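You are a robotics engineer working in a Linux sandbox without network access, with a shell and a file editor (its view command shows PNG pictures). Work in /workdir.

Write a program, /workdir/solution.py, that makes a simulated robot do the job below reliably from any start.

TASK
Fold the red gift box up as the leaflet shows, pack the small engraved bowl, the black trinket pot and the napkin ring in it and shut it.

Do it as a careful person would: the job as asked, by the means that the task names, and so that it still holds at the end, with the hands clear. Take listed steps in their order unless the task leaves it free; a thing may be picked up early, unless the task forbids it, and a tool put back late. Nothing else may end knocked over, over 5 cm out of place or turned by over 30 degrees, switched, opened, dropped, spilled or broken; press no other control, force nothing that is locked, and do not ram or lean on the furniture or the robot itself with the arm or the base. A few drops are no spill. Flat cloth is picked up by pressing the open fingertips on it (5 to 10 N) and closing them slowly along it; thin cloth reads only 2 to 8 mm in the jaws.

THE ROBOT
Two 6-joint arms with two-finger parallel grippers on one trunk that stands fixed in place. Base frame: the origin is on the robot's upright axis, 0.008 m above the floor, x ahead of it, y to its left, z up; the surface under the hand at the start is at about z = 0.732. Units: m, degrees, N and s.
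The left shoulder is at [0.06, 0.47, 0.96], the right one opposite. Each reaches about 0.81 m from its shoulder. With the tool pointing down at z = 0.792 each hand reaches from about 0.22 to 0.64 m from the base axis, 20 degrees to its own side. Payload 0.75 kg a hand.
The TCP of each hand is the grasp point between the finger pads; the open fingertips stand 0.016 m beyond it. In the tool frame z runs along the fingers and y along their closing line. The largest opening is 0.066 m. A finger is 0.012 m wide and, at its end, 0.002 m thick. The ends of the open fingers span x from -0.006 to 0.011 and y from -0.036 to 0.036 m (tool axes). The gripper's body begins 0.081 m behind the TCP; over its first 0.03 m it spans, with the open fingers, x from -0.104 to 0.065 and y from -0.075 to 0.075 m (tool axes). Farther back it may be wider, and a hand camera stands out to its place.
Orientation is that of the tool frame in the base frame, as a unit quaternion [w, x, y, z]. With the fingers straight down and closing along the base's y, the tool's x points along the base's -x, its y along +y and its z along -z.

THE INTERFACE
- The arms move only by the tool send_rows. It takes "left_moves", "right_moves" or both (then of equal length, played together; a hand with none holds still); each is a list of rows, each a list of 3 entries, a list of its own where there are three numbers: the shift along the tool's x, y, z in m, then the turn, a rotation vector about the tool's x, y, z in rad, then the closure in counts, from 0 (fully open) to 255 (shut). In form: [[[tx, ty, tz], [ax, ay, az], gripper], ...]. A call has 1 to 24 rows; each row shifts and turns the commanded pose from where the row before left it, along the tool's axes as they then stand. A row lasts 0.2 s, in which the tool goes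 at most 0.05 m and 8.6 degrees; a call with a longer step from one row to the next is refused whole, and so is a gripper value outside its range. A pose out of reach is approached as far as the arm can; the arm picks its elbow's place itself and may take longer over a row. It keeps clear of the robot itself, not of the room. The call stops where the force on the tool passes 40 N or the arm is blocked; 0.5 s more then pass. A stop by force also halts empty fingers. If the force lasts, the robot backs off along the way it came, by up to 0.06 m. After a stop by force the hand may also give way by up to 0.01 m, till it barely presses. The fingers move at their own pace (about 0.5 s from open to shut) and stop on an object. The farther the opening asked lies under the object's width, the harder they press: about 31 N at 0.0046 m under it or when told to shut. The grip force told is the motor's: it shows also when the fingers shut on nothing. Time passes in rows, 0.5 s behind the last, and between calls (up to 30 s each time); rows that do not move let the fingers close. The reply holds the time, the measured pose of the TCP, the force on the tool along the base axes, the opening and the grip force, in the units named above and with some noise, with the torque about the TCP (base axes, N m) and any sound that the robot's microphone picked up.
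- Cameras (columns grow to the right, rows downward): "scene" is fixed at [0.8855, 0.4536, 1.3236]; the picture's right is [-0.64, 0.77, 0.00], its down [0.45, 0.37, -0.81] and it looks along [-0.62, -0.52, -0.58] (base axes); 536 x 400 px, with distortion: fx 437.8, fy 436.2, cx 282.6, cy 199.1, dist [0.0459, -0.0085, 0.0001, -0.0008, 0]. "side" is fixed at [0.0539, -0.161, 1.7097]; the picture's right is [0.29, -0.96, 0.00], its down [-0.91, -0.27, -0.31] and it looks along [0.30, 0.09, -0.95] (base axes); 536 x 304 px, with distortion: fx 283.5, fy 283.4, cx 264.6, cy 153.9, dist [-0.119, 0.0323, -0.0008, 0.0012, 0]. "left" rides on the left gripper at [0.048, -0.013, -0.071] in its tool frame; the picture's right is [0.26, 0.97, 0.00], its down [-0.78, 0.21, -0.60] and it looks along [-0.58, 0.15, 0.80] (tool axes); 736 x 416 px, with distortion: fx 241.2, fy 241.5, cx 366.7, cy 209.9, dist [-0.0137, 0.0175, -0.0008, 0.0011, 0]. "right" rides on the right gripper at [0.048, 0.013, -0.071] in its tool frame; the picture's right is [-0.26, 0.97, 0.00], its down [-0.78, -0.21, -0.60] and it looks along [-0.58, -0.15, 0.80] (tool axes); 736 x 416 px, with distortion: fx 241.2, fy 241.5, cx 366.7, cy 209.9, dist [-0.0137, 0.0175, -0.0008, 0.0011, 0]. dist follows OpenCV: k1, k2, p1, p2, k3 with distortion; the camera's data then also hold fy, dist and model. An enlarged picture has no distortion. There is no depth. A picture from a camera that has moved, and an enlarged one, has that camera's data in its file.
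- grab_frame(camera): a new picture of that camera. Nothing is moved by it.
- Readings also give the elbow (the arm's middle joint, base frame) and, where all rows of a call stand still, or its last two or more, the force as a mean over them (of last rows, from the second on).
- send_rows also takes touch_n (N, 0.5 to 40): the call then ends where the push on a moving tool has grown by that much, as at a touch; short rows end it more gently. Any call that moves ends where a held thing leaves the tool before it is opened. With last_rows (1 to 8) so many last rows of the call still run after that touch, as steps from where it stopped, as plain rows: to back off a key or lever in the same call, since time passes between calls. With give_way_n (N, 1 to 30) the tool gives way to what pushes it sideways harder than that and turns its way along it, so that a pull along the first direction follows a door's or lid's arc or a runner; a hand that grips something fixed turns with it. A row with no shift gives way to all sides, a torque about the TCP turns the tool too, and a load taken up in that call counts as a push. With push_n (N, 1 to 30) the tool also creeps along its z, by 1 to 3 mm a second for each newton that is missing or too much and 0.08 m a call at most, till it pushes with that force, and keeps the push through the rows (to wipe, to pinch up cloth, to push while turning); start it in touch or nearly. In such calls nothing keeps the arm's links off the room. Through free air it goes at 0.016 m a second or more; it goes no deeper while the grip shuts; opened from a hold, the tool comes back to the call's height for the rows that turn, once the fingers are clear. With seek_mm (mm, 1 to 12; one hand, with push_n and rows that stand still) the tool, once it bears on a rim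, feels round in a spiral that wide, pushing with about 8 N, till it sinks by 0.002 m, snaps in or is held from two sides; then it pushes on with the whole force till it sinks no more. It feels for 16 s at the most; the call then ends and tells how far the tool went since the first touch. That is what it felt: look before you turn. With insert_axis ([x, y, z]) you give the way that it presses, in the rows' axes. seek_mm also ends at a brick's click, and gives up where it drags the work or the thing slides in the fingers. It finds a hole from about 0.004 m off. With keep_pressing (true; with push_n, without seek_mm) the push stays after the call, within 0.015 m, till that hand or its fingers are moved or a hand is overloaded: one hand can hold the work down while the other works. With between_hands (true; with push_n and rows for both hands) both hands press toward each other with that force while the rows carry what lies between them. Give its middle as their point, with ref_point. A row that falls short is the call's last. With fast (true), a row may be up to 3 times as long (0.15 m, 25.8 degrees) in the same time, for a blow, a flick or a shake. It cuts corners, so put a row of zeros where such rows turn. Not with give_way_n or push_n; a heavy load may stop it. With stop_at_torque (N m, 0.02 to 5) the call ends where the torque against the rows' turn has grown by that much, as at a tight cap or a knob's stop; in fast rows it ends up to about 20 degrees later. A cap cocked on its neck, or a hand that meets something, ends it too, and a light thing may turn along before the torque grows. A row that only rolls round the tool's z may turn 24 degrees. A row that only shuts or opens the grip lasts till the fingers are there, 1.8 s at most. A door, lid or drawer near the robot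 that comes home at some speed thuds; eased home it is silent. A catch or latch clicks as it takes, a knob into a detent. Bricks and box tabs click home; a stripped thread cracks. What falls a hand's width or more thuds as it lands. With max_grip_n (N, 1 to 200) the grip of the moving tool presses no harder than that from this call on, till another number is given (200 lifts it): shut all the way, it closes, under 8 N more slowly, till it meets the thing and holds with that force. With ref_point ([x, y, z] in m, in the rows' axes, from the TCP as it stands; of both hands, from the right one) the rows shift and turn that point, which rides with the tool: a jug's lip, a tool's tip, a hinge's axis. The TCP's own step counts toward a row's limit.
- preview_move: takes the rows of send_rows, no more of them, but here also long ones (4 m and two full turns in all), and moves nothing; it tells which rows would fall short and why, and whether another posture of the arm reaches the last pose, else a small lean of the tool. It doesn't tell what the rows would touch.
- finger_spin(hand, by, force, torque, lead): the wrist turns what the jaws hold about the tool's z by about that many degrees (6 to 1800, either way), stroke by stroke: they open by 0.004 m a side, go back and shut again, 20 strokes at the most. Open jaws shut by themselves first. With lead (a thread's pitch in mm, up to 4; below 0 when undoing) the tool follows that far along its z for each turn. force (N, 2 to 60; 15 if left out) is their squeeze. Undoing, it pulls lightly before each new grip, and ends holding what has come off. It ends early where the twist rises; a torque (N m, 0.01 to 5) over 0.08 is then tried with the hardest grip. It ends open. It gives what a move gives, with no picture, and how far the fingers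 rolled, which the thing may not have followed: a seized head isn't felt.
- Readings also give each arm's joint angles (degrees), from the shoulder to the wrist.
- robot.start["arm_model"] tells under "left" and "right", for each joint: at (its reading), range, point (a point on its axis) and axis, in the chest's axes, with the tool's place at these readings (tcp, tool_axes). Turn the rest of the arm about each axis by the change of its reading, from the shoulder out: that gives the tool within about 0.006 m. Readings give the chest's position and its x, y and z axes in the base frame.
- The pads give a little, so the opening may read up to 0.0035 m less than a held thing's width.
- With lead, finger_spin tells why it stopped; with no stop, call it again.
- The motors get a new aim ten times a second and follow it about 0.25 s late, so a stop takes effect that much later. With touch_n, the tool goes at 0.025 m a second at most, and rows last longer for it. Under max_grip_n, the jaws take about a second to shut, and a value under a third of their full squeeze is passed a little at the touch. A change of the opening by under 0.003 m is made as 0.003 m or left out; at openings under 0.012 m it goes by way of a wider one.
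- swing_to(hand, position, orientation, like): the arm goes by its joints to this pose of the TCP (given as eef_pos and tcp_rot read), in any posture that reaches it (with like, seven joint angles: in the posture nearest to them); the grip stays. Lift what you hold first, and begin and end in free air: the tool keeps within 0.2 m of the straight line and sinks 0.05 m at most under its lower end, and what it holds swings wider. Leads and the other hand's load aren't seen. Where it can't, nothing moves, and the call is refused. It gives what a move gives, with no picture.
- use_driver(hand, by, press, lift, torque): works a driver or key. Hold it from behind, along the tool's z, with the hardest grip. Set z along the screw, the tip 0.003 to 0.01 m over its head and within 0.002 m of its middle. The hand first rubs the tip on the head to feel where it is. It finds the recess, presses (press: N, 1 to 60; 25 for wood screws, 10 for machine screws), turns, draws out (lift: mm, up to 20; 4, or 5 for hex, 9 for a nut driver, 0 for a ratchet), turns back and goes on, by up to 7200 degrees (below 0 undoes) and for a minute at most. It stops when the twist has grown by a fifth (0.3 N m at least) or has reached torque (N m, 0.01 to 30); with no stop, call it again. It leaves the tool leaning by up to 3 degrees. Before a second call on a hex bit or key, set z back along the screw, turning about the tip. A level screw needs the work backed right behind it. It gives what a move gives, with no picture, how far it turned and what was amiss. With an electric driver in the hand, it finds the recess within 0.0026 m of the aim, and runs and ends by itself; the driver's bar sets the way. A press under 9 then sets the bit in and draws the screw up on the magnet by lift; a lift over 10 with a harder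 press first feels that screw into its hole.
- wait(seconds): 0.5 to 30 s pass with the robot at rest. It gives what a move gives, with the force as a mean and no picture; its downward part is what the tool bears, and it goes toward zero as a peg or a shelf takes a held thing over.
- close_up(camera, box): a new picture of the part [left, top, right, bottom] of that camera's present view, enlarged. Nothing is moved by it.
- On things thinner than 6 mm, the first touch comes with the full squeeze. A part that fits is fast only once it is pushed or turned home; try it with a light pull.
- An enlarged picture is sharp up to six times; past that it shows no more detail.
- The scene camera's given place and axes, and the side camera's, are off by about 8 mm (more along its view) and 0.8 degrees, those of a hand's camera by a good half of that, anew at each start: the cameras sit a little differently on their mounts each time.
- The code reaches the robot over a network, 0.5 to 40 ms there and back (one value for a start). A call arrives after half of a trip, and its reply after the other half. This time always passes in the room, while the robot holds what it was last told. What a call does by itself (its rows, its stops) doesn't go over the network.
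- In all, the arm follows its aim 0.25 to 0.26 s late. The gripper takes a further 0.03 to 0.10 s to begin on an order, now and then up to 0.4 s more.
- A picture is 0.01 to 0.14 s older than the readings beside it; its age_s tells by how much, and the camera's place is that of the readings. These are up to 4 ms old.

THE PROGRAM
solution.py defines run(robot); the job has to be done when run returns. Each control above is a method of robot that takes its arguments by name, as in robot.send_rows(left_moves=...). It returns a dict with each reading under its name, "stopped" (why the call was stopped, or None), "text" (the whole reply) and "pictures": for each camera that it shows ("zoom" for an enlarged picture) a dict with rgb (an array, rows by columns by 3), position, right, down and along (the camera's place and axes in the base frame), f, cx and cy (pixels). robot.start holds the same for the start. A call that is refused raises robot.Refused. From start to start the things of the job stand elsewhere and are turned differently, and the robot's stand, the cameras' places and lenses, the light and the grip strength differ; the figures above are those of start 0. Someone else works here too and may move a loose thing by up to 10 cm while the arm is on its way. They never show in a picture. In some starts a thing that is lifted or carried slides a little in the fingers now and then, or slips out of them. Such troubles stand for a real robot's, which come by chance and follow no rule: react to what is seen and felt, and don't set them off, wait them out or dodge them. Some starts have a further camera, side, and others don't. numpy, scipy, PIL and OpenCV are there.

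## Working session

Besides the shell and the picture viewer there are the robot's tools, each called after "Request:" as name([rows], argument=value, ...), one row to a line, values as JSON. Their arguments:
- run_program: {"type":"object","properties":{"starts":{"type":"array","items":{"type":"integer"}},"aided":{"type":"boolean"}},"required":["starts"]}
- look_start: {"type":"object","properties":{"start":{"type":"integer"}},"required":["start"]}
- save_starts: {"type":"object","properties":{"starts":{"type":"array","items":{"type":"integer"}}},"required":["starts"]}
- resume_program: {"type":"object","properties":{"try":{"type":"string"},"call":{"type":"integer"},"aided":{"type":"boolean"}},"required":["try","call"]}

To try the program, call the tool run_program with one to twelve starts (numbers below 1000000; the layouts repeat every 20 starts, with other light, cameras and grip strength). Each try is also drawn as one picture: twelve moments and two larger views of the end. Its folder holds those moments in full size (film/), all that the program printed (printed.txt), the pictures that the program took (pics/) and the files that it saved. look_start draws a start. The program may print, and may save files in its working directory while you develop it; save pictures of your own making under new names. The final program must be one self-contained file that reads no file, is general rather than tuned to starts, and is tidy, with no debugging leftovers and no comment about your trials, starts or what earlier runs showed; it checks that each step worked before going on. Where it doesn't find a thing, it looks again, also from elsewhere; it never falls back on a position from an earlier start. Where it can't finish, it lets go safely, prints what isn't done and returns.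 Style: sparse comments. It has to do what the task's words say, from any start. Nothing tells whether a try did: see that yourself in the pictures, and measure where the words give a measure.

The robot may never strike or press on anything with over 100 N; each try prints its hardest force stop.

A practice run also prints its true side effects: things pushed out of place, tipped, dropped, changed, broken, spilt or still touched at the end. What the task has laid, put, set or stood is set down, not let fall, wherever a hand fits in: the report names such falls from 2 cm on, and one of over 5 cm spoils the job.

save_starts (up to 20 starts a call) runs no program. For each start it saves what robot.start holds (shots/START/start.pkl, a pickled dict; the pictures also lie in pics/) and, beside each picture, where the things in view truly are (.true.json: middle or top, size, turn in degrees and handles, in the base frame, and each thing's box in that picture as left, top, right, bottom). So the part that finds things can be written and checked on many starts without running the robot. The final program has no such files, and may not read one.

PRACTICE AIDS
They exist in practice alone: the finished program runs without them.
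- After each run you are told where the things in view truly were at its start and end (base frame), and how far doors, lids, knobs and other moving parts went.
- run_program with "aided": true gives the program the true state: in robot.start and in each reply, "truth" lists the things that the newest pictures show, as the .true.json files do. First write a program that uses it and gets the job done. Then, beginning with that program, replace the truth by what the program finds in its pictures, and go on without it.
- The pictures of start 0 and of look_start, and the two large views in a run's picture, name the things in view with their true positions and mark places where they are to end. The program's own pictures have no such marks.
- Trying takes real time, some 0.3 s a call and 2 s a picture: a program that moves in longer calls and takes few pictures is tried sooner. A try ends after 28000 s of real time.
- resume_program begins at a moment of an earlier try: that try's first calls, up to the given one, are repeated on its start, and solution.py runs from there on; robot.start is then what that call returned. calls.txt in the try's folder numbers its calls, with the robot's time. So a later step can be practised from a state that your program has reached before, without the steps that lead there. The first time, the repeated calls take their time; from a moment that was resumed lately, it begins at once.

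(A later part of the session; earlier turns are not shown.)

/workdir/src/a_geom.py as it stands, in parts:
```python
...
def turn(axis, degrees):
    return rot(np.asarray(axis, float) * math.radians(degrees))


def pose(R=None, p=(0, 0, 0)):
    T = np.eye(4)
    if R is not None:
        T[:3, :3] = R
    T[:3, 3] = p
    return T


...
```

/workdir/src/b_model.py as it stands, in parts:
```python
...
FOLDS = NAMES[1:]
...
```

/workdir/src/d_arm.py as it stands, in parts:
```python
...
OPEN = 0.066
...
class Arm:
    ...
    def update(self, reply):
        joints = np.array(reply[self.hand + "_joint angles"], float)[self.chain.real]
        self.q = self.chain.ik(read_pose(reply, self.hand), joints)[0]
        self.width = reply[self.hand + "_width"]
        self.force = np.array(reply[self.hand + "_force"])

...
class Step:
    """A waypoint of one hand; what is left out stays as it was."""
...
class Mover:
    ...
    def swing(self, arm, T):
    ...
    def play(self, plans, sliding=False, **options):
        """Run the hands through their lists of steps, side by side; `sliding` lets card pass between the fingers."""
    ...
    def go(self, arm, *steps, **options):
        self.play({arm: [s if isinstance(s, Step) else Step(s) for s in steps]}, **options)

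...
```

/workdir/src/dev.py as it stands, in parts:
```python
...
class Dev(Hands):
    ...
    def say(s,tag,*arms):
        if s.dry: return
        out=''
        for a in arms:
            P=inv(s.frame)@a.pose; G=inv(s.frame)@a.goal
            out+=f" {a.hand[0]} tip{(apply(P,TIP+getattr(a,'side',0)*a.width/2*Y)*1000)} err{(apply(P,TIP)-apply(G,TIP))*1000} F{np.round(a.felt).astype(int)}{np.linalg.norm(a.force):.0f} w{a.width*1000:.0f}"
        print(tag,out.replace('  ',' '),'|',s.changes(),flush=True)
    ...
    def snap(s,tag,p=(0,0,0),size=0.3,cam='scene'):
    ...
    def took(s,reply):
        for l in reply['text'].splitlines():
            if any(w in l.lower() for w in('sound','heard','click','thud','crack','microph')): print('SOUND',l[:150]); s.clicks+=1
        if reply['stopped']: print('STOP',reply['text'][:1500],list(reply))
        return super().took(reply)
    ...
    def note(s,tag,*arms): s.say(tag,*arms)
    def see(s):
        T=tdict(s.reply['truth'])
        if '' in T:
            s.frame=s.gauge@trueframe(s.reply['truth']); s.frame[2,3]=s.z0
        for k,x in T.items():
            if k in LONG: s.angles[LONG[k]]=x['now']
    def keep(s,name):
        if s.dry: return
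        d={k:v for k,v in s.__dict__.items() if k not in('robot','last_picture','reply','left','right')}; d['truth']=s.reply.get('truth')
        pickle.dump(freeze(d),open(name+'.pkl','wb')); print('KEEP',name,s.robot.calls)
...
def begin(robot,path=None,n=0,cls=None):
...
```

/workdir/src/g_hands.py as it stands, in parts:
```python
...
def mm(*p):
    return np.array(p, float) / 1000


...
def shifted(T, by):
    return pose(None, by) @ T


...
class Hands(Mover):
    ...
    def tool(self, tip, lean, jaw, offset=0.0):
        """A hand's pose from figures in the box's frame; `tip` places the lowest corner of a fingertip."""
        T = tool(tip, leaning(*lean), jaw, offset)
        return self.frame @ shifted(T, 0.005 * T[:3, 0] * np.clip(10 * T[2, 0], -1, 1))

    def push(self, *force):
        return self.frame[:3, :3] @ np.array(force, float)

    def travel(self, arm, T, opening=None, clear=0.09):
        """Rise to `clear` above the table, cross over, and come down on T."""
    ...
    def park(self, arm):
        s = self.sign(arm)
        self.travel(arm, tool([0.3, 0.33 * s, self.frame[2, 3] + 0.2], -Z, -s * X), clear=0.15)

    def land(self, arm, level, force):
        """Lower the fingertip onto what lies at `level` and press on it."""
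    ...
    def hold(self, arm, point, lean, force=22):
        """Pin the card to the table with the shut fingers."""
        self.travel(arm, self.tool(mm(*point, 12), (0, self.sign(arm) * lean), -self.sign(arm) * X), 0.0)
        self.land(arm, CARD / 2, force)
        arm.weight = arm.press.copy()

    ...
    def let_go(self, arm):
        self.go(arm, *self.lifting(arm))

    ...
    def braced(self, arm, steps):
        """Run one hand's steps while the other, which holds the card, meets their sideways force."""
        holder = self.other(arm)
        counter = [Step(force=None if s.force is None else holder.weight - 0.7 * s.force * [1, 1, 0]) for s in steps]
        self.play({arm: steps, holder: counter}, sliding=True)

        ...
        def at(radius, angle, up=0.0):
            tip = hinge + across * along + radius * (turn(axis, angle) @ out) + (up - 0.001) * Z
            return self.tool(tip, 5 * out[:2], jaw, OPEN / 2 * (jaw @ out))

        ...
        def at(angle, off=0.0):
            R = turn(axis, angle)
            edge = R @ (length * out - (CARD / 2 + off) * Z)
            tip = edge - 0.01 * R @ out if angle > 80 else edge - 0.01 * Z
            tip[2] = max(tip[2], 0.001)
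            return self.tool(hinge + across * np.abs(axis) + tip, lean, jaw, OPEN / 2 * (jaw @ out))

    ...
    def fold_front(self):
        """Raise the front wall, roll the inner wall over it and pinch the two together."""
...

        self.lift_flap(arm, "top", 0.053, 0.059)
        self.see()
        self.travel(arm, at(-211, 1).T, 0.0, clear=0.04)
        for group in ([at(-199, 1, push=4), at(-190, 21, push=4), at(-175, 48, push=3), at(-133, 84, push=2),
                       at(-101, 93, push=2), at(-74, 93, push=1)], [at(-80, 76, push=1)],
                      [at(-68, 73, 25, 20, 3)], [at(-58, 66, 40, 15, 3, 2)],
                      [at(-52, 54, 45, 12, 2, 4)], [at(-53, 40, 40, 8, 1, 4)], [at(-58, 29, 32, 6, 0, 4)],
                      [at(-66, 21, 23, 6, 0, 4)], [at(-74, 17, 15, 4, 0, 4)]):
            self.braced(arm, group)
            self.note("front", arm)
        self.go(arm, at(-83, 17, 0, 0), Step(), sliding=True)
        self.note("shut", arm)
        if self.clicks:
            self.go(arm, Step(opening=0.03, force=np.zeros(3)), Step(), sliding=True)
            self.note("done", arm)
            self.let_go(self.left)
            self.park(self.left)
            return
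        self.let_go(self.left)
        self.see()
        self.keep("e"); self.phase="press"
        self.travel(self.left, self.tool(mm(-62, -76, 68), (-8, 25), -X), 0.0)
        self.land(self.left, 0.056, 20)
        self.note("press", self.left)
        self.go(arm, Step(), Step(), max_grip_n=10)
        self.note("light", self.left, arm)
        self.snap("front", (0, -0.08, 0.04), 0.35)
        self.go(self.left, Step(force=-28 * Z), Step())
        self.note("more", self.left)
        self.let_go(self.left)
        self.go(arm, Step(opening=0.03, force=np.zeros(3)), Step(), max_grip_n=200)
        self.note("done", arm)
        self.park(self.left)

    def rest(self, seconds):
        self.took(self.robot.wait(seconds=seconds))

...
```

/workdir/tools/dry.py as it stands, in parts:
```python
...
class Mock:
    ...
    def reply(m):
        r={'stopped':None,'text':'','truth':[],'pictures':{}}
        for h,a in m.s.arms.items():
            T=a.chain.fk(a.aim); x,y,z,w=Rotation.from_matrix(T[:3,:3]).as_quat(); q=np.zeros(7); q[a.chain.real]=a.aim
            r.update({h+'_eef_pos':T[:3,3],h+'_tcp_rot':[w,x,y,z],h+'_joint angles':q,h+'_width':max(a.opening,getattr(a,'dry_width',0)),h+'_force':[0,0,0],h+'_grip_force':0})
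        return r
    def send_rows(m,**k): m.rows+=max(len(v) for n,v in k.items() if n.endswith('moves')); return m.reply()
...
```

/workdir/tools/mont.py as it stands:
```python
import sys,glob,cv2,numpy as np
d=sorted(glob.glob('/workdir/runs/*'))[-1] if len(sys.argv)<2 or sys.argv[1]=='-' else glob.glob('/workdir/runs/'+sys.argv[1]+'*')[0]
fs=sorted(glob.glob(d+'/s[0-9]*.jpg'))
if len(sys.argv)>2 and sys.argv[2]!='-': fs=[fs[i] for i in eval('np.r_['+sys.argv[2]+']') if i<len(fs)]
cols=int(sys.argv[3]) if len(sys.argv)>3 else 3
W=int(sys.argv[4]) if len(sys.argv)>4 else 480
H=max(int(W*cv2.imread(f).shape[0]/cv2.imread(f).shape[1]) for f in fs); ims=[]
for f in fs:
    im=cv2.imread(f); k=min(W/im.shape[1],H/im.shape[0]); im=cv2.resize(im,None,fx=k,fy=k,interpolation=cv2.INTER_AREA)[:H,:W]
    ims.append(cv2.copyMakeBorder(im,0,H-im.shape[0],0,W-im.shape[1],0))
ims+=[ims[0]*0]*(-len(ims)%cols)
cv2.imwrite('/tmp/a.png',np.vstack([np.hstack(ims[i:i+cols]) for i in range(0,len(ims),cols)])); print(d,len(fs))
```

Request:
resume_program(try="049_start11", call=180, aided=true)

```text
start 11: the program crashed; ended at 535 s after 35 calls; force stops 0; side effects: bx box front is still touched; bx box inner is still touched; bx box left side is still touched; picture: runs/052_start11/film.png
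truly, at the start (base frame, m): red gift box middle [0.422, 0.003, 0.742], turned -14.0 degrees; small engraved bowl middle [0.322, -0.313, 0.752], turned -149.0 degrees; red gift box inside top [0.422, 0.005, 0.744], turned -14.0 degrees; black trinket pot middle [0.232, -0.185, 0.752], turned -84.0 degrees; napkin ring middle [0.5, -0.292, 0.753], turned -84.0 degrees; red gift box left side middle [0.303, 0.034, 0.742], turned to 0.0 degrees (shut 90.0, open 0.0); red gift box left front ear middle [0.275, -0.075, 0.742], turned to -0.0 degrees (shut 90.0, open 0.0); red gift box inner wall middle [0.379, -0.164, 0.742], turned to -0.0 degrees (shut 90.0, open 0.0); red gift box left back ear middle [0.331, 0.143, 0.742], turned to 0.0 degrees (shut 90.0, open 0.0); red gift box front wall middle [0.394, -0.106, 0.742], turned to -0.0 degrees (shut 90.0, open 0.0); red gift box wall top middle [0.387, -0.135, 0.742], turned to -0.0 degrees (shut 90.0, open 0.0); red gift box back wall middle [0.45, 0.113, 0.742], turned to -0.0 degrees (shut 90.0, open 0.0); red gift box left lid wing middle [0.368, 0.249, 0.742], turned to 0.0 degrees (shut 90.0, open 0.0); red gift box right front ear middle [0.513, -0.136, 0.742], turned to -0.0 degrees (shut 90.0, open 0.0); red gift box right side middle [0.541, -0.027, 0.742], turned to 0.0 degrees (shut 90.0, open 0.0); red gift box lid middle [0.477, 0.218, 0.742], turned to 0.0 degrees (shut 90.0, open 0.0)
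truly, at the end (base frame, m): red gift box middle [0.341, 0.063, 0.749], turned -5.0 degrees; small engraved bowl middle [0.322, -0.313, 0.752], turned -149.0 degrees; red gift box inside top [0.342, 0.065, 0.751], turned -5.0 degrees; black trinket pot middle [0.232, -0.185, 0.752], turned -84.0 degrees; napkin ring middle [0.5, -0.292, 0.753], turned -84.0 degrees; red gift box right front ear middle [0.399, -0.026, 0.781], turned to 89.6 degrees (shut 90.0, open 0.0); red gift box left front ear middle [0.264, -0.013, 0.772], turned to 89.6 degrees (shut 90.0, open 0.0); red gift box left side middle [0.243, 0.073, 0.769], turned to 88.4 degrees (shut 90.0, open 0.0); red gift box inner wall middle [0.332, -0.016, 0.778], turned to 107.9 degrees (shut 90.0, open 0.0); red gift box front wall middle [0.331, -0.023, 0.776], turned to 89.9 degrees (shut 90.0, open 0.0); red gift box wall top middle [0.33, -0.019, 0.803], turned to 72.3 degrees (shut 90.0, open 0.0); red gift box right side middle [0.436, 0.054, 0.782], turned to 88.4 degrees (shut 90.0, open 0.0); red gift box left back ear middle [0.28, 0.158, 0.771], turned to 78.8 degrees (shut 90.0, open 0.0); red gift box right back ear middle [0.416, 0.144, 0.781], turned to 81.4 degrees (shut 90.0, open 0.0); red gift box back wall middle [0.352, 0.176, 0.75], turned to 1.1 degrees (shut 90.0, open 0.0); red gift box left lid wing middle [0.251, 0.298, 0.744], turned to 0.8 degrees (shut 90.0, open 0.0)
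truly, parts that move: red gift box left side turns from 90 (shut) to 0 (open) degrees: 0 at the start, 0 to 90 on the way, 88.4 at the end; red gift box left front ear turns from 90 (shut) to 0 (open) degrees: -0 at the start, -0 to 94.3 on the way, 89.6 at the end; red gift box inner wall turns from 90 (shut) to 0 (open) degrees: -0 at the start, -0 to 108.1 on the way, 107.9 at the end; red gift box left back ear turns from 90 (shut) to 0 (open) degrees: 0 at the start, 0 to 78.9 on the way, 78.8 at the end; red gift box front wall turns from 90 (shut) to 0 (open) degrees: -0 at the start, -0 to 90.6 on the way, 89.9 at the end; red gift box wall top turns from 90 (shut) to 0 (open) degrees: -0 at the start, -0 to 95.3 on the way, 72.3 at the end; red gift box back wall turns from 90 (shut) to 0 (open) degrees: -0 at the start, -0.3 to 3 on the way, 1.1 at the end; red gift box left lid wing turns from 90 (shut) to 0 (open) degrees: 0 at the start, 0 to 0.8 on the way, 0.8 at the end
2601, 1.0919]
left joints allow a turn about the tool's z of: [260.0, -90.0]
right joints allow a turn about the tool's z of: [120.0, -220.0]
chest position: [-0.0003, -0.0001, 0.96]
chest axes: [[1.0, 0.0, 0.0001], [0.0, 1.0, 0.0], [-0.0001, 0.0, 1.0]]
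stopped in row 3 (right hand): the held thing left the tool; the commanded pose is now the measured one ['stopped', 'text', 'clock', 'left_eef_pos', 'left_tcp_rot', 'left_force', 'left_wrist_torque', 'left_width', 'left_grip_force', 'left_joint angles', 'left_elbow', 'right_eef_pos', 'right_tcp_rot', 'right_force', 'right_wrist_torque', 'right_width', 'right_grip_force', 'right_joint angles', 'right_elbow', "left joints allow a turn about the tool's z of", "right joints allow a turn about the tool's z of", 'chest position', 'chest axes', 'stopped in row 3 (right hand)', 'truth', 'pictures']
front  r tip[ 50.2 -66.2 20.8] err[ 2.2 -0.3 -1. ] F[ 0 0 -3]6 w23 | F=89 I=63 T=95 fFE=90 fS=90 nFE=90 nS=90
front  r tip[ 50.1 -70.1 24.2] err[2. 2.2 6.2] F[ 0 -1 -4]7 w18 | B=1 I=76 T=88 box[341,58,744]y-5t1
shut  r tip[ 49.9 -72.4 29. ] err[ 1.9 3. 11.1] F[ 0 -1 -2]12 w15 | B=3 I=91 T=78 box[341,58,747]y-5t3
KEEP e 209
press  l tip[-73.6 -60.2 32.3] err[-11.6 20.3 -25.9] F[-5 0 6]2 w0 | B=-0 F=90 I=108 T=72 box[342,62,750]y-5t3 fBE=81 fS=88 nS=88 nW=1
light  l tip[-73.6 -60.2 32.3] err[-11.6 20.3 -25.9] F[-5 0 6]2 w0 r tip[ 49.5 -75.5 31.6] err[ 2.5 3.1 13.8] F[ 0 2 -7]11 w9 | 
more  l tip[-79.5 -53.1 21.6] err[-17.5 27.4 -36.5] F[-3 0 -1]4 w0 | B=1 box[342,63,749]y-5t4
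Traceback (most recent call last):
  File "solution.py", line 1025, in run
    s.fold_front(); s.park(R); s.see(); s.keep('f'); s.say('end'); s.snap('end',size=.4)
    ~~~~~~~~~~~~^^
  File "solution.py", line 868, in fold_front
    self.let_go(self.left)
    ~~~~~~~~~~~^^^^^^^^^^^
  File "solution.py", line 673, in let_go
    self.go(arm, *self.lifting(arm))
    ~~~~~~~^^^^^^^^^^^^^^^^^^^^^^^^^
  File "solution.py", line 399, in go
    self.play({arm: [s if isinstance(s, Step) else Step(s) for s in steps]}, **options)
    ~~~~~~~~~^^^^^^^^^^^^^^^^^^^^^^^^^^^^^^^^^^^^^^^^^^^^^^^^^^^^^^^^^^^^^^^^^^^^^^^^^^
  File "solution.py", line 376, in play
    raise Failed(stop or "a pose was out of reach")
<run_path>.Failed: a pose was out of reach
```

```bash
cd /workdir && head -36 runs/052_start11/printed.txt | cut -c1-170 | grep -v -e joint -e elbow -e chest -e rot -e torque; python3 tools/mont.py 052 - 2 600
```

```text
edge  r tip[ 55.2 -135.5  5.4] err[ 1.5 -2.6 1.5] F[ 1  9 -12]34 w66 | box[339,57,742]y-6t0 fBE=82 fFE=86 fS=85 nBE=79 nFE=89 nS=87
9,0/9; edge  r tip[ 55.1 -135.3  5.2] err[ 1.4 -2.4 1.4] F[ 1 7 -7]23 w66 | 
61/-0 4,-1/6; 61/6 4,-1/7; 61/13 4,-1/8; 60/20 5,-0/9; 60/29 5,-1/10; 59/40 6,-1/12; lifted  r tip[ 59.5 -119.2  44.8] err[ 5.9 -2.5 -1.1] F[-1 4 3]17 w66 | I=28 T=15 box
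front  r tip[ 55. -75.9 93.9] err[ 2. -1.9 0.9] F[ 0  4 -10]8 w0 | F=80 I=30 T=13 box[341,58,742]y-5t0 fFE=88
front  r tip[ 56.7 -79.4 80.9] err[3.7 0.6 4.9] F[ 1 4 -4]5 w0 | F=85 I=29 T=12 fFE=89
front  r tip[ 56.4 -67.8 77.4] err[5.5 0.1 4.1] F[-2 4 -9]10 w25 | F=90 I=33 T=16 fFE=91 nFE=90
front  r tip[ 56.2 -58.2 70.8] err[6.8 0.1 4.2] F[ -2  3 -11]10 w40 | F=91 I=40 T=29 fFE=92 nFE=94
front  r tip[ 55.7 -52.7 57.2] err[ 7. -1.1 2.4] F[-3 0 -9]8 w46 | T=53 fFE=94
front  r tip[ 54.6 -53.8 42.8] err[ 6.5 -0.9 2. ] F[-3 -1 -7]9 w40 | F=90 I=44 T=74 fS=88 nFE=93 nS=88
front  r tip[ 51.4 -57.9 31.9] err[ 3.3 -0.2 2.1] F[-2 -2 -7]9 w33 | F=88 I=49 T=88 fFE=89 fS=89 nFE=89 nS=89
STOP clock: 522.1
left_eef_pos: [0.3488, 0.1196, 0.7556]
left_force: [0.0, 0.8, 6.1]
left_width: 0.0
left_grip_force: 25.6
right_eef_pos: [0.389, -0.0312, 0.7761]
right_force: [3.3, 4.4, 2.1]
right_width: 0.0233
right_grip_force: 1.3
front  r tip[ 50.2 -66.2 20.8] err[ 2.2 -0.3 -1. ] F[ 0 0 -3]6 w23 | F=89 I=63 T=95 fFE=90 fS=90 nFE=90 nS=90
front  r tip[ 50.1 -70.1 24.2] err[2. 2.2 6.2] F[ 0 -1 -4]7 w18 | B=1 I=76 T=88 box[341,58,744]y-5t1
shut  r tip[ 49.9 -72.4 29. ] err[ 1.9 3. 11.1] F[ 0 -1 -2]12 w15 | B=3 I=91 T=78 box[341,58,747]y-5t3
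KEEP e 209
/workdir/runs/052_start11 1
```

View /tmp/a.png

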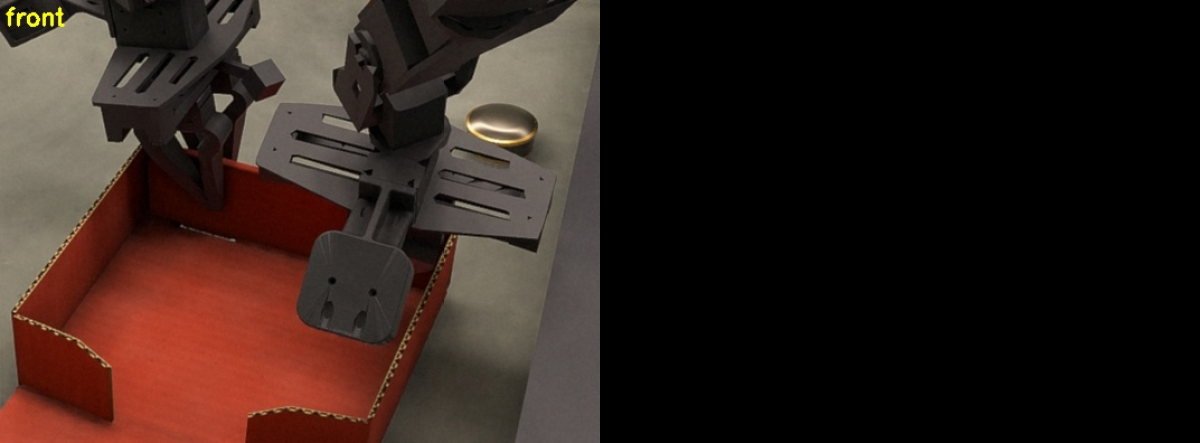

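```bash
cd /workdir && python3 - <<'E'
p='src/g_hands.py'; t=open(p).read()
a=t.index(",\n                      [at(-66, 21, 23"); b=t.index('    def rest(')
t=t[:a]+'''):
            self.braced(arm, group)
            self.note("front", arm)
        self.keep("e")
        self.robot.send_rows(right_moves=[[[0, 0, 0], [0, 0, 0], 255]])
        arm.opening = 0.0
        self.rest(0.5)
        self.note("shut", arm, self.left)
        self.snap("front", (0, -0.08, 0.04), 0.35)
        self.rest(2)
        self.note("shut", arm)
        self.go(arm, Step(force=-15 * Z), Step())
        self.note("down", arm)
        self.go(arm, Step(opening=0.03, force=np.zeros(3)), Step())
        self.note("done", arm)

'''+t[b:]
t=t.replace("        self.robot.send_rows(right_moves=[[[0, 0, 0], [0, 0, 0], 255]])","        self.took(self.robot.send_rows(right_moves=[[[0, 0, 0], [0, 0, 0], 255]]))")
open(p,'w').write(t)
p='src/dev.py'; t=open(p).read()
t=t.replace("print('STOP',reply['text'][:1500],list(reply))","print('STOP',reply['stopped'][:90])")
open(p,'w').write(t)
E
cat > src/x.py <<'E'
from dev import *  # BUILD-DROP
def run(robot):
    s=begin(robot,'049*/d',180); L,R=s.left,s.right; L.side=0
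    if s.dry: s.frame=pose(turn(Z,-7),[.34,.06,s.z0]); s.angles.update({k:84 for k in FOLDS if 'side' in k or 'ear' in k}); s.hold(L,(0,40),28)
    s.phase='front'; R.side=1
    s.go(R,Step(shifted(R.goal,.05*Z))); s.travel(R,s.tool(mm(53,-190,90),(0,-10),X)); s.let_go(L); s.hold(L,(5,55),28)
    s.fold_front(); s.park(R); s.let_go(L); s.park(L); s.see(); s.keep('f'); s.say('end',L,R); s.snap('end',size=.4)
    if s.dry: return
    R.side=0
    print(s.robot.preview_move(right_moves=[[[0,0,0.01],[0,0,0],0]])['text'][:400])
    A={a:a.goal for a in (L,R)}
    def both(d,**k): s.play({a:[Step(shifted(A[a],d*Z),speed=.01),Step()] for a in A},**k)
    both(-.06); s.say('down',L,R); both(0); s.say('up',L,R)
    for rep in range(2):
        try: both(-.06,touch_n=.5)
        except Failed: pass
        s.say('stop',L,R); both(0); both(-.06); s.say('down',L,R); both(0); s.say('up',L,R)
    for a in A: s.swing(a,shifted(A[a],.02*Z))
    both(-.06); s.say('swung',L,R); both(0); s.say('up',L,R)
E
./b [11] | grep -v 'fing=.$'
```

```text
11 rows 287
```

Request:
resume_program(try="049_start11", call=180, aided=true)

```text
start 11: the program ran to its end; ended at 563 s after 51 calls; force stops 0; side effects: none; picture: runs/053_start11/film.png
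truly, at the start (base frame, m): red gift box middle [0.422, 0.003, 0.742], turned -14.0 degrees; small engraved bowl middle [0.322, -0.313, 0.752], turned -149.0 degrees; red gift box inside top [0.422, 0.005, 0.744], turned -14.0 degrees; black trinket pot middle [0.232, -0.185, 0.752], turned -84.0 degrees; napkin ring middle [0.5, -0.292, 0.753], turned -84.0 degrees; red gift box left side middle [0.303, 0.034, 0.742], turned to 0.0 degrees (shut 90.0, open 0.0); red gift box left front ear middle [0.275, -0.075, 0.742], turned to -0.0 degrees (shut 90.0, open 0.0); red gift box inner wall middle [0.379, -0.164, 0.742], turned to -0.0 degrees (shut 90.0, open 0.0); red gift box left back ear middle [0.331, 0.143, 0.742], turned to 0.0 degrees (shut 90.0, open 0.0); red gift box front wall middle [0.394, -0.106, 0.742], turned to -0.0 degrees (shut 90.0, open 0.0); red gift box wall top middle [0.387, -0.135, 0.742], turned to -0.0 degrees (shut 90.0, open 0.0); red gift box back wall middle [0.45, 0.113, 0.742], turned to -0.0 degrees (shut 90.0, open 0.0); red gift box left lid wing middle [0.368, 0.249, 0.742], turned to 0.0 degrees (shut 90.0, open 0.0); red gift box right front ear middle [0.513, -0.136, 0.742], turned to -0.0 degrees (shut 90.0, open 0.0); red gift box right side middle [0.541, -0.027, 0.742], turned to 0.0 degrees (shut 90.0, open 0.0); red gift box lid middle [0.477, 0.218, 0.742], turned to 0.0 degrees (shut 90.0, open 0.0)
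truly, at the end (base frame, m): red gift box middle [0.34, 0.06, 0.742], turned -5.0 degrees; small engraved bowl middle [0.322, -0.313, 0.752], turned -149.0 degrees; red gift box inside top [0.34, 0.061, 0.744], turned -5.0 degrees; black trinket pot middle [0.232, -0.185, 0.752], turned -84.0 degrees; napkin ring middle [0.5, -0.292, 0.753], turned -84.0 degrees; red gift box left lid wing middle [0.248, 0.293, 0.742], turned to 0.0 degrees (shut 90.0, open 0.0); red gift box lid middle [0.36, 0.28, 0.742], turned to -0.0 degrees (shut 90.0, open 0.0); red gift box lid flap middle [0.369, 0.383, 0.742], turned to 0.0 degrees (shut 90.0, open 0.0); red gift box left back ear middle [0.279, 0.154, 0.77], turned to 78.9 degrees (shut 90.0, open 0.0); red gift box back wall middle [0.35, 0.172, 0.742], turned to 0.0 degrees (shut 90.0, open 0.0); red gift box right lid wing middle [0.472, 0.274, 0.742], turned to 0.0 degrees (shut 90.0, open 0.0); red gift box right back ear middle [0.418, 0.141, 0.771], turned to 81.5 degrees (shut 90.0, open 0.0); red gift box wall top middle [0.33, -0.059, 0.787], turned to 54.8 degrees (shut 90.0, open 0.0); red gift box left side middle [0.243, 0.068, 0.769], turned to 87.1 degrees (shut 90.0, open 0.0); red gift box inner wall middle [0.332, -0.038, 0.806], turned to 35.7 degrees (shut 90.0, open 0.0); red gift box front wall middle [0.331, -0.044, 0.763], turned to 50.7 degrees (shut 90.0, open 0.0)
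truly, parts that move: red gift box left side turns from 90 (shut) to 0 (open) degrees: 0 at the start, 0 to 89.9 on the way, 87.1 at the end; red gift box left front ear turns from 90 (shut) to 0 (open) degrees: -0 at the start, -0 to 99.3 on the way, 89.1 at the end; red gift box inner wall turns from 90 (shut) to 0 (open) degrees: -0 at the start, -0 to 65 on the way, 35.7 at the end; red gift box left back ear turns from 90 (shut) to 0 (open) degrees: 0 at the start, 0 to 78.9 on the way, 78.9 at the end; red gift box front wall turns from 90 (shut) to 0 (open) degrees: -0 at the start, -0 to 90.8 on the way, 50.7 at the end; red gift box wall top turns from 90 (shut) to 0 (open) degrees: -0 at the start, -0.6 to 95.7 on the way, 54.8 at the end; red gift box back wall turns from 90 (shut) to 0 (open) degrees: -0 at the start, -0 to -0 on the way, 0 at the end; red gift box left lid wing turns from 90 (shut) to 0 (open) degrees: 0 at the start, 0 to 0 on the way, 0 at the end
2 3 -9]11 w24 | F=91 I=37 T=14 fFE=93 fS=84 nFE=95
front  r tip[ 56.1 -58.2 70.7] err[ 6.6 -0.1 4.1] F[ -3  2 -10]10 w40 | I=42 T=28 fFE=95 nFE=99
front  r tip[ 56. -53.4 56.9] err[ 7.3 -1.4 2.2] F[-3 1 -8]9 w45 | T=52
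front  r tip[ 55.3 -54.9 42.6] err[ 7. -1.6 1.8] F[-3 -1 -9]9 w40 | F=90 I=49 T=71 fFE=94 fS=87 nFE=93
front  r tip[ 51.4 -58.7 30.9] err[ 3.2 -0.8 1.1] F[-2 -3 -4]8 w32 | F=88 I=53 T=86 fFE=89 fS=89 nFE=89 nS=89
KEEP e 206
shut  r tip[ 51.4 -70.6 28.6] err[ 3.5 -5.4 -0.2] F[-1 1 -6]18 w17 l tip[ 5.9 52.5 3.4] err[ 0.9 4.1 -0.6] F[ 3 -8 -24]24 w0 | F=89 I=65 T=95 fFE=90 fS=90 nFE=90 nS=90
shut  r tip[ 51.6 -70.7 28.6] err[ 3.6 -5.5 -0.2] F[-1 1 -6]18 w17 | T=96
down  r tip[ 51.6 -70.9 28.7] err[ 3.7 -5.7 -0.1] F[ -1  1 -18]24 w17 | 
done  r tip[ 49. -62.6 22.3] err[ 1. -3.9 -7.1] F[-1 0 1]3 w31 | I=58 T=95
KEEP f 215
end  l tip[-66.2 265. 200.2] err[1.9 1.9 0.2] F[ 0 0 -5]6 w0 r tip[  8.2 -394.7 196.9] err[ 1.6 -1.7 -3. ] F[-2 -1 2]5 w30 | F=51 I=36 T=55 box[340,60,742]y-5t0 nS=87
every row is in reach
down  l tip[-66.6 264.3 141.8] err[1.6 1.3 1.8] F[ 3 -1 -16]3 w0 r tip[ -7.1 -396.5 137.5] err[ 1.3 -2.3 -2.5] F[ 0 0 -4]3 w30 | 
up  l tip[-65.8 265.1 201.1] err[2.3 2. 1.1] F[0 0 2]3 w0 r tip[ -7.4 -397.  198.2] err[ 1. -2.7 -1.8] F[-1 -1 11]3 w30 | 
STOP stopped in row 1 (left hand): the force on the tool changed by as much as was asked; the c
stop  l tip[-65.6 265.2 201.1] err[ 2.5 2.2 61.1] F[ 0 0 -4]3 w0 r tip[ -5.3 -396.8 198.5] err[ 3.2 -2.5 58.5] F[ 0 0 -4]2 w30 | 
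down  l tip[-64. 263.3 143.7] err[4.1 0.3 3.7] F[ 1  0 -13]3 w0 r tip[ -7.1 -394.3 142.9] err[1.4 0. 2.9] F[ 1  0 -11]4 w30 | 
up  l tip[-65.6 263.9 203.2] err[2.6 0.8 3.2] F[-2 1 6]4 w0 r tip[ -8. -394.6 202.7] err[ 0.4 -0.4 2.7] F[ 0 -1 6]4 w30 | 
STOP stopped in row 1 (left hand): the force on the tool changed by as much as was asked; the c
stop  l tip[-64.2 263. 203.5] err[ 4.  0. 63.5] F[ 0 0 -4]0 w0 r tip[ -6.8 -394.5 202.7] err[ 1.7 -0.2 62.7] F[ 0 0 -4]2 w30 | 
down  l tip[-65.8 263.5 143.6] err[2.4 0.5 3.6] F[ 0 -1 -11]3 w0 r tip[ -5.3 -394.9 142.6] err[ 3.2 -0.6 2.6] F[-1 0 -7]2 w30 | 
up  l tip[-66.3 263.2 203.2] err[1.8 0.1 3.2] F[-1 1 4]4 w0 r tip[ -5.6 -394.7 202.9] err[ 2.9 -0.4 2.9] F[-2 -1 6]4 w30 | 
swung  l tip[-68.5 262.8 139.4] err[-0.3 -0.3 -0.6] F[ 1 -1 -10]2 w0 r tip[ -9. -394.8 139.4] err[-0.6 -0.5 -0.6] F[ 1  1 -11]2 w30 | 
up  l tip[-69.4 262.6 199.1] err[-1.2 -0.4 -0.9] F[-1 0 9]4 w0 r tip[ -9.3 -393.7 198.8] err[-0.9 0.5 -1.2] F[-1 0 9]3 w30 |
```

```bash
cd /workdir && cat > src/x.py <<'E'
from dev import *  # BUILD-DROP
def run(robot):
    s=begin(robot,'053*/e',206); L,R=s.left,s.right; L.side=0; R.side=1; arm=R
    if s.dry: return
    def at(y, z, opening=0, lean=28, push=0, down=0):
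        T = s.tool(mm(53, y, z), ((28 - lean) / 3, -lean), Y, opening / 2000)
        return Step(T, opening / 1000, s.push(0, push, -down), 0.004)
    def grip(w,n=1,**k):
        s.took(s.robot.send_rows(right_moves=[[[0,0,0],[0,0,0],round(255*(1-w/66))]]*n,**k)); arm.opening=w/1000
        s.say(f"grip{w} {k} {s.reply['right_grip_force']}",R); print(s.reply['text'].split('chest axes')[1].split('\n')[1:])
    s.braced(arm,[at(-56,22,36,4,0,4),at(-62,14,36,0,0,4)]); s.say('low',R)
    grip(0); s.rest(1); s.say('rest',R); s.keep('g')
    for n in (12,6,3): grip(0,3,max_grip_n=n)
    s.snap("front", (0, -0.08, 0.04), 0.3); s.snap('L',cam='left')
    grip(13,2,max_grip_n=200); grip(0); grip(14,2); grip(20,2); grip(30,2)
    s.snap("front", (0, -0.08, 0.04), 0.3); s.snap('L',cam='left'); s.keep('h')
E
./b [11] | grep -v 'fing=.$'
```

```text
11 rows 0
```

Request:
resume_program(try="053_start11", call=206, aided=true)

```text
start 11: the program ran to its end; ended at 537 s after 15 calls; force stops 0; side effects: bx box is still touched; picture: runs/054_start11/film.png
truly, at the start (base frame, m): red gift box middle [0.422, 0.003, 0.742], turned -14.0 degrees; small engraved bowl middle [0.322, -0.313, 0.752], turned -149.0 degrees; red gift box inside top [0.422, 0.005, 0.744], turned -14.0 degrees; black trinket pot middle [0.232, -0.185, 0.752], turned -84.0 degrees; napkin ring middle [0.5, -0.292, 0.753], turned -84.0 degrees; red gift box left side middle [0.303, 0.034, 0.742], turned to 0.0 degrees (shut 90.0, open 0.0); red gift box left front ear middle [0.275, -0.075, 0.742], turned to -0.0 degrees (shut 90.0, open 0.0); red gift box inner wall middle [0.379, -0.164, 0.742], turned to -0.0 degrees (shut 90.0, open 0.0); red gift box left back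 ear middle [0.331, 0.143, 0.742], turned to 0.0 degrees (shut 90.0, open 0.0); red gift box front wall middle [0.394, -0.106, 0.742], turned to -0.0 degrees (shut 90.0, open 0.0); red gift box wall top middle [0.387, -0.135, 0.742], turned to -0.0 degrees (shut 90.0, open 0.0); red gift box back wall middle [0.45, 0.113, 0.742], turned to -0.0 degrees (shut 90.0, open 0.0); red gift box left lid wing middle [0.368, 0.249, 0.742], turned to 0.0 degrees (shut 90.0, open 0.0); red gift box right front ear middle [0.513, -0.136, 0.742], turned to -0.0 degrees (shut 90.0, open 0.0); red gift box right side middle [0.541, -0.027, 0.742], turned to 0.0 degrees (shut 90.0, open 0.0); red gift box lid middle [0.477, 0.218, 0.742], turned to 0.0 degrees (shut 90.0, open 0.0)
truly, at the end (base frame, m): red gift box middle [0.34, 0.058, 0.742], turned -5.0 degrees; small engraved bowl middle [0.322, -0.313, 0.752], turned -149.0 degrees; red gift box inside top [0.341, 0.06, 0.744], turned -5.0 degrees; black trinket pot middle [0.232, -0.185, 0.752], turned -84.0 degrees; napkin ring middle [0.5, -0.292, 0.753], turned -84.0 degrees; red gift box right front ear middle [0.401, -0.031, 0.77], turned to 89.6 degrees (shut 90.0, open 0.0); red gift box back wall middle [0.351, 0.171, 0.742], turned to 0.0 degrees (shut 90.0, open 0.0); red gift box inner wall middle [0.333, -0.021, 0.772], turned to 108.6 degrees (shut 90.0, open 0.0); red gift box front wall middle [0.333, -0.028, 0.769], turned to 89.8 degrees (shut 90.0, open 0.0); red gift box wall top middle [0.333, -0.025, 0.797], turned to 69.6 degrees (shut 90.0, open 0.0); red gift box right back ear middle [0.416, 0.14, 0.77], turned to 81.5 degrees (shut 90.0, open 0.0); red gift box left back ear middle [0.28, 0.153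, 0.77], turned to 78.9 degrees (shut 90.0, open 0.0); red gift box right side middle [0.437, 0.05, 0.769], turned to 88.3 degrees (shut 90.0, open 0.0); red gift box left front ear middle [0.265, -0.018, 0.77], turned to 89.6 degrees (shut 90.0, open 0.0); red gift box left side middle [0.244, 0.067, 0.769], turned to 88.3 degrees (shut 90.0, open 0.0); red gift box lid middle [0.36, 0.279, 0.742], turned to -0.0 degrees (shut 90.0, open 0.0)
truly, parts that move: red gift box left side turns from 90 (shut) to 0 (open) degrees: 0 at the start, 0 to 90 on the way, 88.3 at the end; red gift box left front ear turns from 90 (shut) to 0 (open) degrees: -0 at the start, -0 to 99.3 on the way, 89.6 at the end; red gift box inner wall turns from 90 (shut) to 0 (open) degrees: -0 at the start, -0 to 110 on the way, 108.6 at the end; red gift box left back ear turns from 90 (shut) to 0 (open) degrees: 0 at the start, 0 to 78.9 on the way, 78.9 at the end; red gift box front wall turns from 90 (shut) to 0 (open) degrees: -0 at the start, -0 to 90.8 on the way, 89.8 at the end; red gift box wall top turns from 90 (shut) to 0 (open) degrees: -0 at the start, -0.6 to 96.4 on the way, 69.6 at the end; red gift box back wall turns from 90 (shut) to 0 (open) degrees: -0 at the start, -0 to -0 on the way, 0 at the end; red gift box left lid wing turns from 90 (shut) to 0 (open) degrees: 0 at the start, 0 to 0 on the way, 0 at the end
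low  r tip[ 48.8 -62.4 14.5] err[ 0.7 -0.2 -0.4] F[-1 -3 2]9 w36 | F=89 I=61 T=96 box[340,59,742]y-5t0 fBE=82 fFE=90 fS=90 nBE=79 nFE=90 nS=90
grip0 {} 33.0  r tip[ 47.7 -70.5 14.6] err[-0.4 0.1 -0.2] F[-1 -2 -3]11 w19 | F=90 I=83 T=82 box[340,58,742]y-5t0 fS=89 nS=89
[]
rest  r tip[ 48.8 -80.4 14.4] err[ 0.7 -4.4 -0.4] F[ 0 0 -4]18 w8 | I=110 T=70 fS=88 nS=88
KEEP g 209
grip0 {'max_grip_n': 12} 14.4  r tip[ 48.8 -80.2 14.4] err[ 0.7 -4.4 -0.4] F[ 0 0 -4]12 w8 | box[340,59,742]y-5t0
[]
grip0 {'max_grip_n': 6} 7.5  r tip[ 48.8 -79.9 14.3] err[ 0.7 -4.3 -0.5] F[ 0 0 -4]9 w9 | T=71
[]
grip0 {'max_grip_n': 3} 4.3  r tip[ 49.1 -79.7 14. ] err[ 1. -4.3 -0.8] F[ 0 0 -3]8 w9 | I=107 T=73
[]
grip13 {'max_grip_n': 200} 0.1  r tip[ 49.3 -77.4 13.7] err[ 1.2 -4.1 -1.1] F[-1 0 -3]4 w13 | I=109 T=70
[]
grip0 {} 33.2  r tip[ 49.3 -80.5 13.7] err[ 1.3 -4.6 -1.1] F[ 0 0 -3]1 w8 | I=110
[]
grip14 {} 0.1  r tip[ 49.5 -77.2 13.6] err[ 1.4 -4.3 -1.2] F[-1 0 -3]4 w14 | I=109
[]
grip20 {} 0.0  r tip[ 49.8 -73.9 13.5] err[ 1.7 -3.9 -1.2] F[-1 0 -3]5 w20 | 
[]
grip30 {} 0.0  r tip[ 50.2 -68.3 13.4] err[ 2.1 -3.3 -1.4] F[-1 -1 -3]5 w30 | box[340,58,742]y-5t0
[]
KEEP h 221
```

```bash
cd /workdir && python3 tools/mont.py 054 2,3 2 736; cat runs/054_start11/calls.txt | tail -16 | cut -c1-100
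```

```text
/workdir/runs/054_start11 2
206 522.5 s send_rows
207 524.0 s send_rows
208 524.9 s send_rows
209 526.5 s wait
210 527.6 s send_rows
211 528.7 s send_rows
212 529.9 s send_rows
213 529.9 s close_up
214 529.9 s grab_frame
215 531.7 s send_rows
216 532.7 s send_rows
217 533.6 s send_rows
218 535.1 s send_rows
219 536.7 s send_rows
220 536.7 s close_up
221 536.8 s grab_frame
```

View /tmp/a.png

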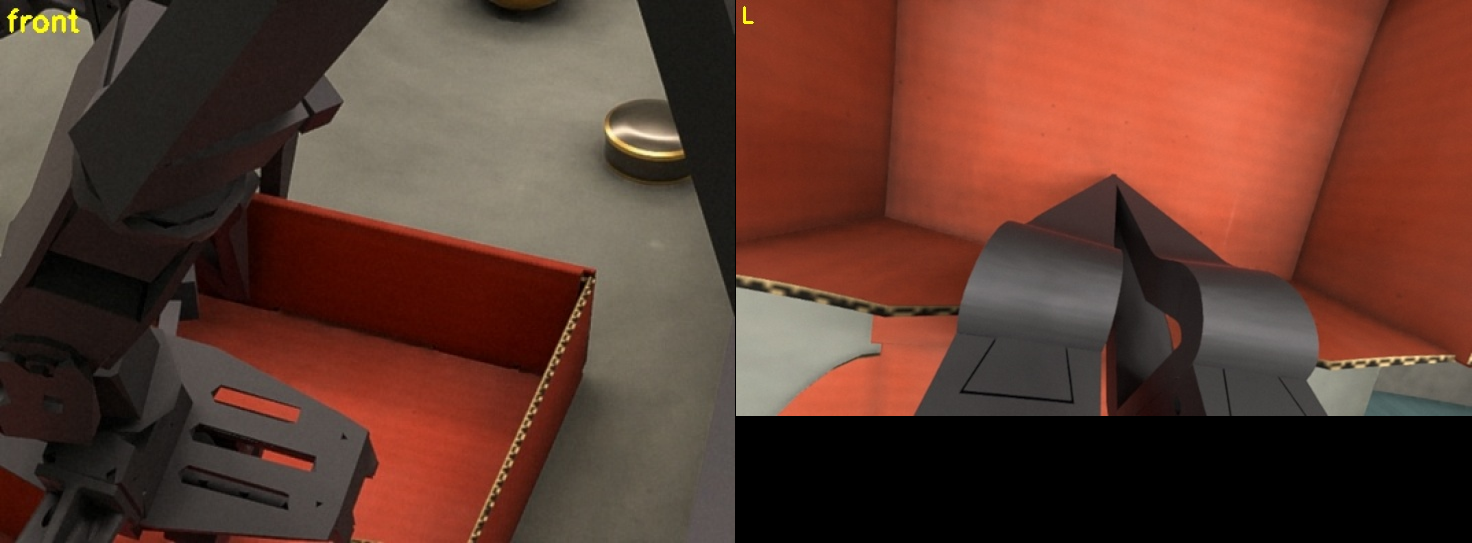

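```bash
cd /workdir && cat > src/x.py <<'E'
from dev import *  # BUILD-DROP
def run(robot):
    s=begin(robot,'054*/h',221); L,R=s.left,s.right; L.side=0; R.side=0; arm=R
    if s.dry: s.frame=pose(turn(Z,-7),[.34,.06,s.z0]); s.angles.update({k:88 for k in FOLDS if 'side' in k or 'ear' in k or k in('front','top','inner')}); s.hold(L,(5,55),28); s.travel(R,s.tool(mm(53,-83,14),(9,0),Y),.03)
    s.phase='press'
    s.travel(R,s.tool(mm(0,-83,68),(0,0),X),0.0)
    for f in (8,16,25):
        s.land(R,0.0555,f); s.say(f'press{f}',R)
    s.rest(7); s.say('rest',R); print(s.reply['text'][-200:]); s.let_go(R); s.rest(2); s.say('off',R)
    s.park(R); s.let_go(L); s.park(L); s.see(); s.keep('i')
    s.snap("front", (0, -0.08, 0.04), 0.25)
    s.travel(L,s.tool(mm(0,0,60),(0,45),-X),OPEN); s.snap('L',cam='left'); s.say('end')
E
./b [11] | grep -v 'fing=.$'
```

```text
11  run travel : lfing=2 rreach=21
11 rows 153
```

Request:
resume_program(try="054_start11", call=221, aided=true)

```text
start 11: the program ran to its end; ended at 570 s after 13 calls; force stops 0; side effects: none; picture: runs/055_start11/film.png
truly, at the start (base frame, m): red gift box middle [0.422, 0.003, 0.742], turned -14.0 degrees; small engraved bowl middle [0.322, -0.313, 0.752], turned -149.0 degrees; red gift box inside top [0.422, 0.005, 0.744], turned -14.0 degrees; black trinket pot middle [0.232, -0.185, 0.752], turned -84.0 degrees; napkin ring middle [0.5, -0.292, 0.753], turned -84.0 degrees; red gift box left side middle [0.303, 0.034, 0.742], turned to 0.0 degrees (shut 90.0, open 0.0); red gift box left front ear middle [0.275, -0.075, 0.742], turned to -0.0 degrees (shut 90.0, open 0.0); red gift box inner wall middle [0.379, -0.164, 0.742], turned to -0.0 degrees (shut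 90.0, open 0.0); red gift box left back ear middle [0.331, 0.143, 0.742], turned to 0.0 degrees (shut 90.0, open 0.0); red gift box front wall middle [0.394, -0.106, 0.742], turned to -0.0 degrees (shut 90.0, open 0.0); red gift box wall top middle [0.387, -0.135, 0.742], turned to -0.0 degrees (shut 90.0, open 0.0); red gift box back wall middle [0.45, 0.113, 0.742], turned to -0.0 degrees (shut 90.0, open 0.0); red gift box left lid wing middle [0.368, 0.249, 0.742], turned to 0.0 degrees (shut 90.0, open 0.0); red gift box right front ear middle [0.513, -0.136, 0.742], turned to -0.0 degrees (shut 90.0, open 0.0); red gift box right side middle [0.541, -0.027, 0.742], turned to 0.0 degrees (shut 90.0, open 0.0); red gift box lid middle [0.477, 0.218, 0.742], turned to 0.0 degrees (shut 90.0, open 0.0)
truly, at the end (base frame, m): red gift box middle [0.34, 0.059, 0.742], turned -5.0 degrees; small engraved bowl middle [0.322, -0.313, 0.752], turned -149.0 degrees; red gift box inside top [0.34, 0.061, 0.744], turned -5.0 degrees; black trinket pot middle [0.232, -0.185, 0.752], turned -84.0 degrees; napkin ring middle [0.5, -0.292, 0.753], turned -84.0 degrees; red gift box inner wall middle [0.332, -0.034, 0.798], turned to 63.6 degrees (shut 90.0, open 0.0); red gift box right side middle [0.439, 0.05, 0.769], turned to 84.9 degrees (shut 90.0, open 0.0); red gift box left side middle [0.243, 0.068, 0.769], turned to 87.1 degrees (shut 90.0, open 0.0); red gift box right back ear middle [0.418, 0.14, 0.771], turned to 81.5 degrees (shut 90.0, open 0.0); red gift box left back ear middle [0.28, 0.154, 0.77], turned to 78.9 degrees (shut 90.0, open 0.0); red gift box back wall middle [0.351, 0.172, 0.742], turned to 0.0 degrees (shut 90.0, open 0.0); red gift box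 right front ear middle [0.402, -0.032, 0.771], turned to 87.4 degrees (shut 90.0, open 0.0); red gift box front wall middle [0.331, -0.044, 0.763], turned to 51.5 degrees (shut 90.0, open 0.0); red gift box left front ear middle [0.264, -0.019, 0.77], turned to 87.6 degrees (shut 90.0, open 0.0); red gift box wall top middle [0.329, -0.06, 0.787], turned to 48.0 degrees (shut 90.0, open 0.0); red gift box lid middle [0.36, 0.279, 0.742], turned to -0.0 degrees (shut 90.0, open 0.0)
truly, parts that move: red gift box left side turns from 90 (shut) to 0 (open) degrees: 0 at the start, 0 to 90.7 on the way, 87.1 at the end; red gift box left front ear turns from 90 (shut) to 0 (open) degrees: -0 at the start, -0 to 89.8 on the way, 87.6 at the end; red gift box inner wall turns from 90 (shut) to 0 (open) degrees: -0 at the start, -0 to 110 on the way, 63.6 at the end; red gift box left back ear turns from 90 (shut) to 0 (open) degrees: 0 at the start, 0 to 78.9 on the way, 78.9 at the end; red gift box front wall turns from 90 (shut) to 0 (open) degrees: -0 at the start, -0 to 90.2 on the way, 51.5 at the end; red gift box wall top turns from 90 (shut) to 0 (open) degrees: -0 at the start, -0 to 96.4 on the way, 48 at the end; red gift box back wall turns from 90 (shut) to 0 (open) degrees: -0 at the start, -0 to -0 on the way, 0 at the end; red gift box left lid wing turns from 90 (shut) to 0 (open) degrees: 0 at the start, 0 to 0 on the way, 0 at the end
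press8  r tip[ 2. -84.  55.1] err[ 2. -1. -0.4] F[ -1 -1 -10]12 w0 | F=56 I=70 T=50 box[340,58,742]y-5t0 fBE=82 fS=90 nBE=79 nFE=88 nS=90
press16  r tip[ 2.2 -84.1 55.1] err[ 2.2 -1.1 -0.4] F[ -1 -1 -15]20 w0 | 
press25  r tip[ 2.3 -84.  55. ] err[ 2.3 -1. -0.5] F[ -1 -2 -23]31 w0 | I=72 T=48
rest  r tip[ 2.3 -83.8 55. ] err[ 2.3 -0.8 -0.5] F[ -1 -2 -23]31 w0 | fS=91 nS=91
nt angles: [57.5, 43.8, 0.0, 70.5, 0.3, 67.5, 153.2]
right_elbow: [0.195, -0.2589, 1.1351]
chest position: [-0.0006, 0.0, 0.9598]
chest axes: [[1.0, 0.0, 0.0006], [0.0, 1.0, 0.0], [-0.0006, 0.0, 1.0]]
off  r tip[ 5. -85.4 76.4] err[ 2.7 -1.6 1.4] F[ 0 -1 8]4 w0 | F=52 I=64 box[341,58,742]y-5t0 fS=85 nS=87
KEEP i 231
end  | box[340,59,742]y-5t0 fFE=87
```

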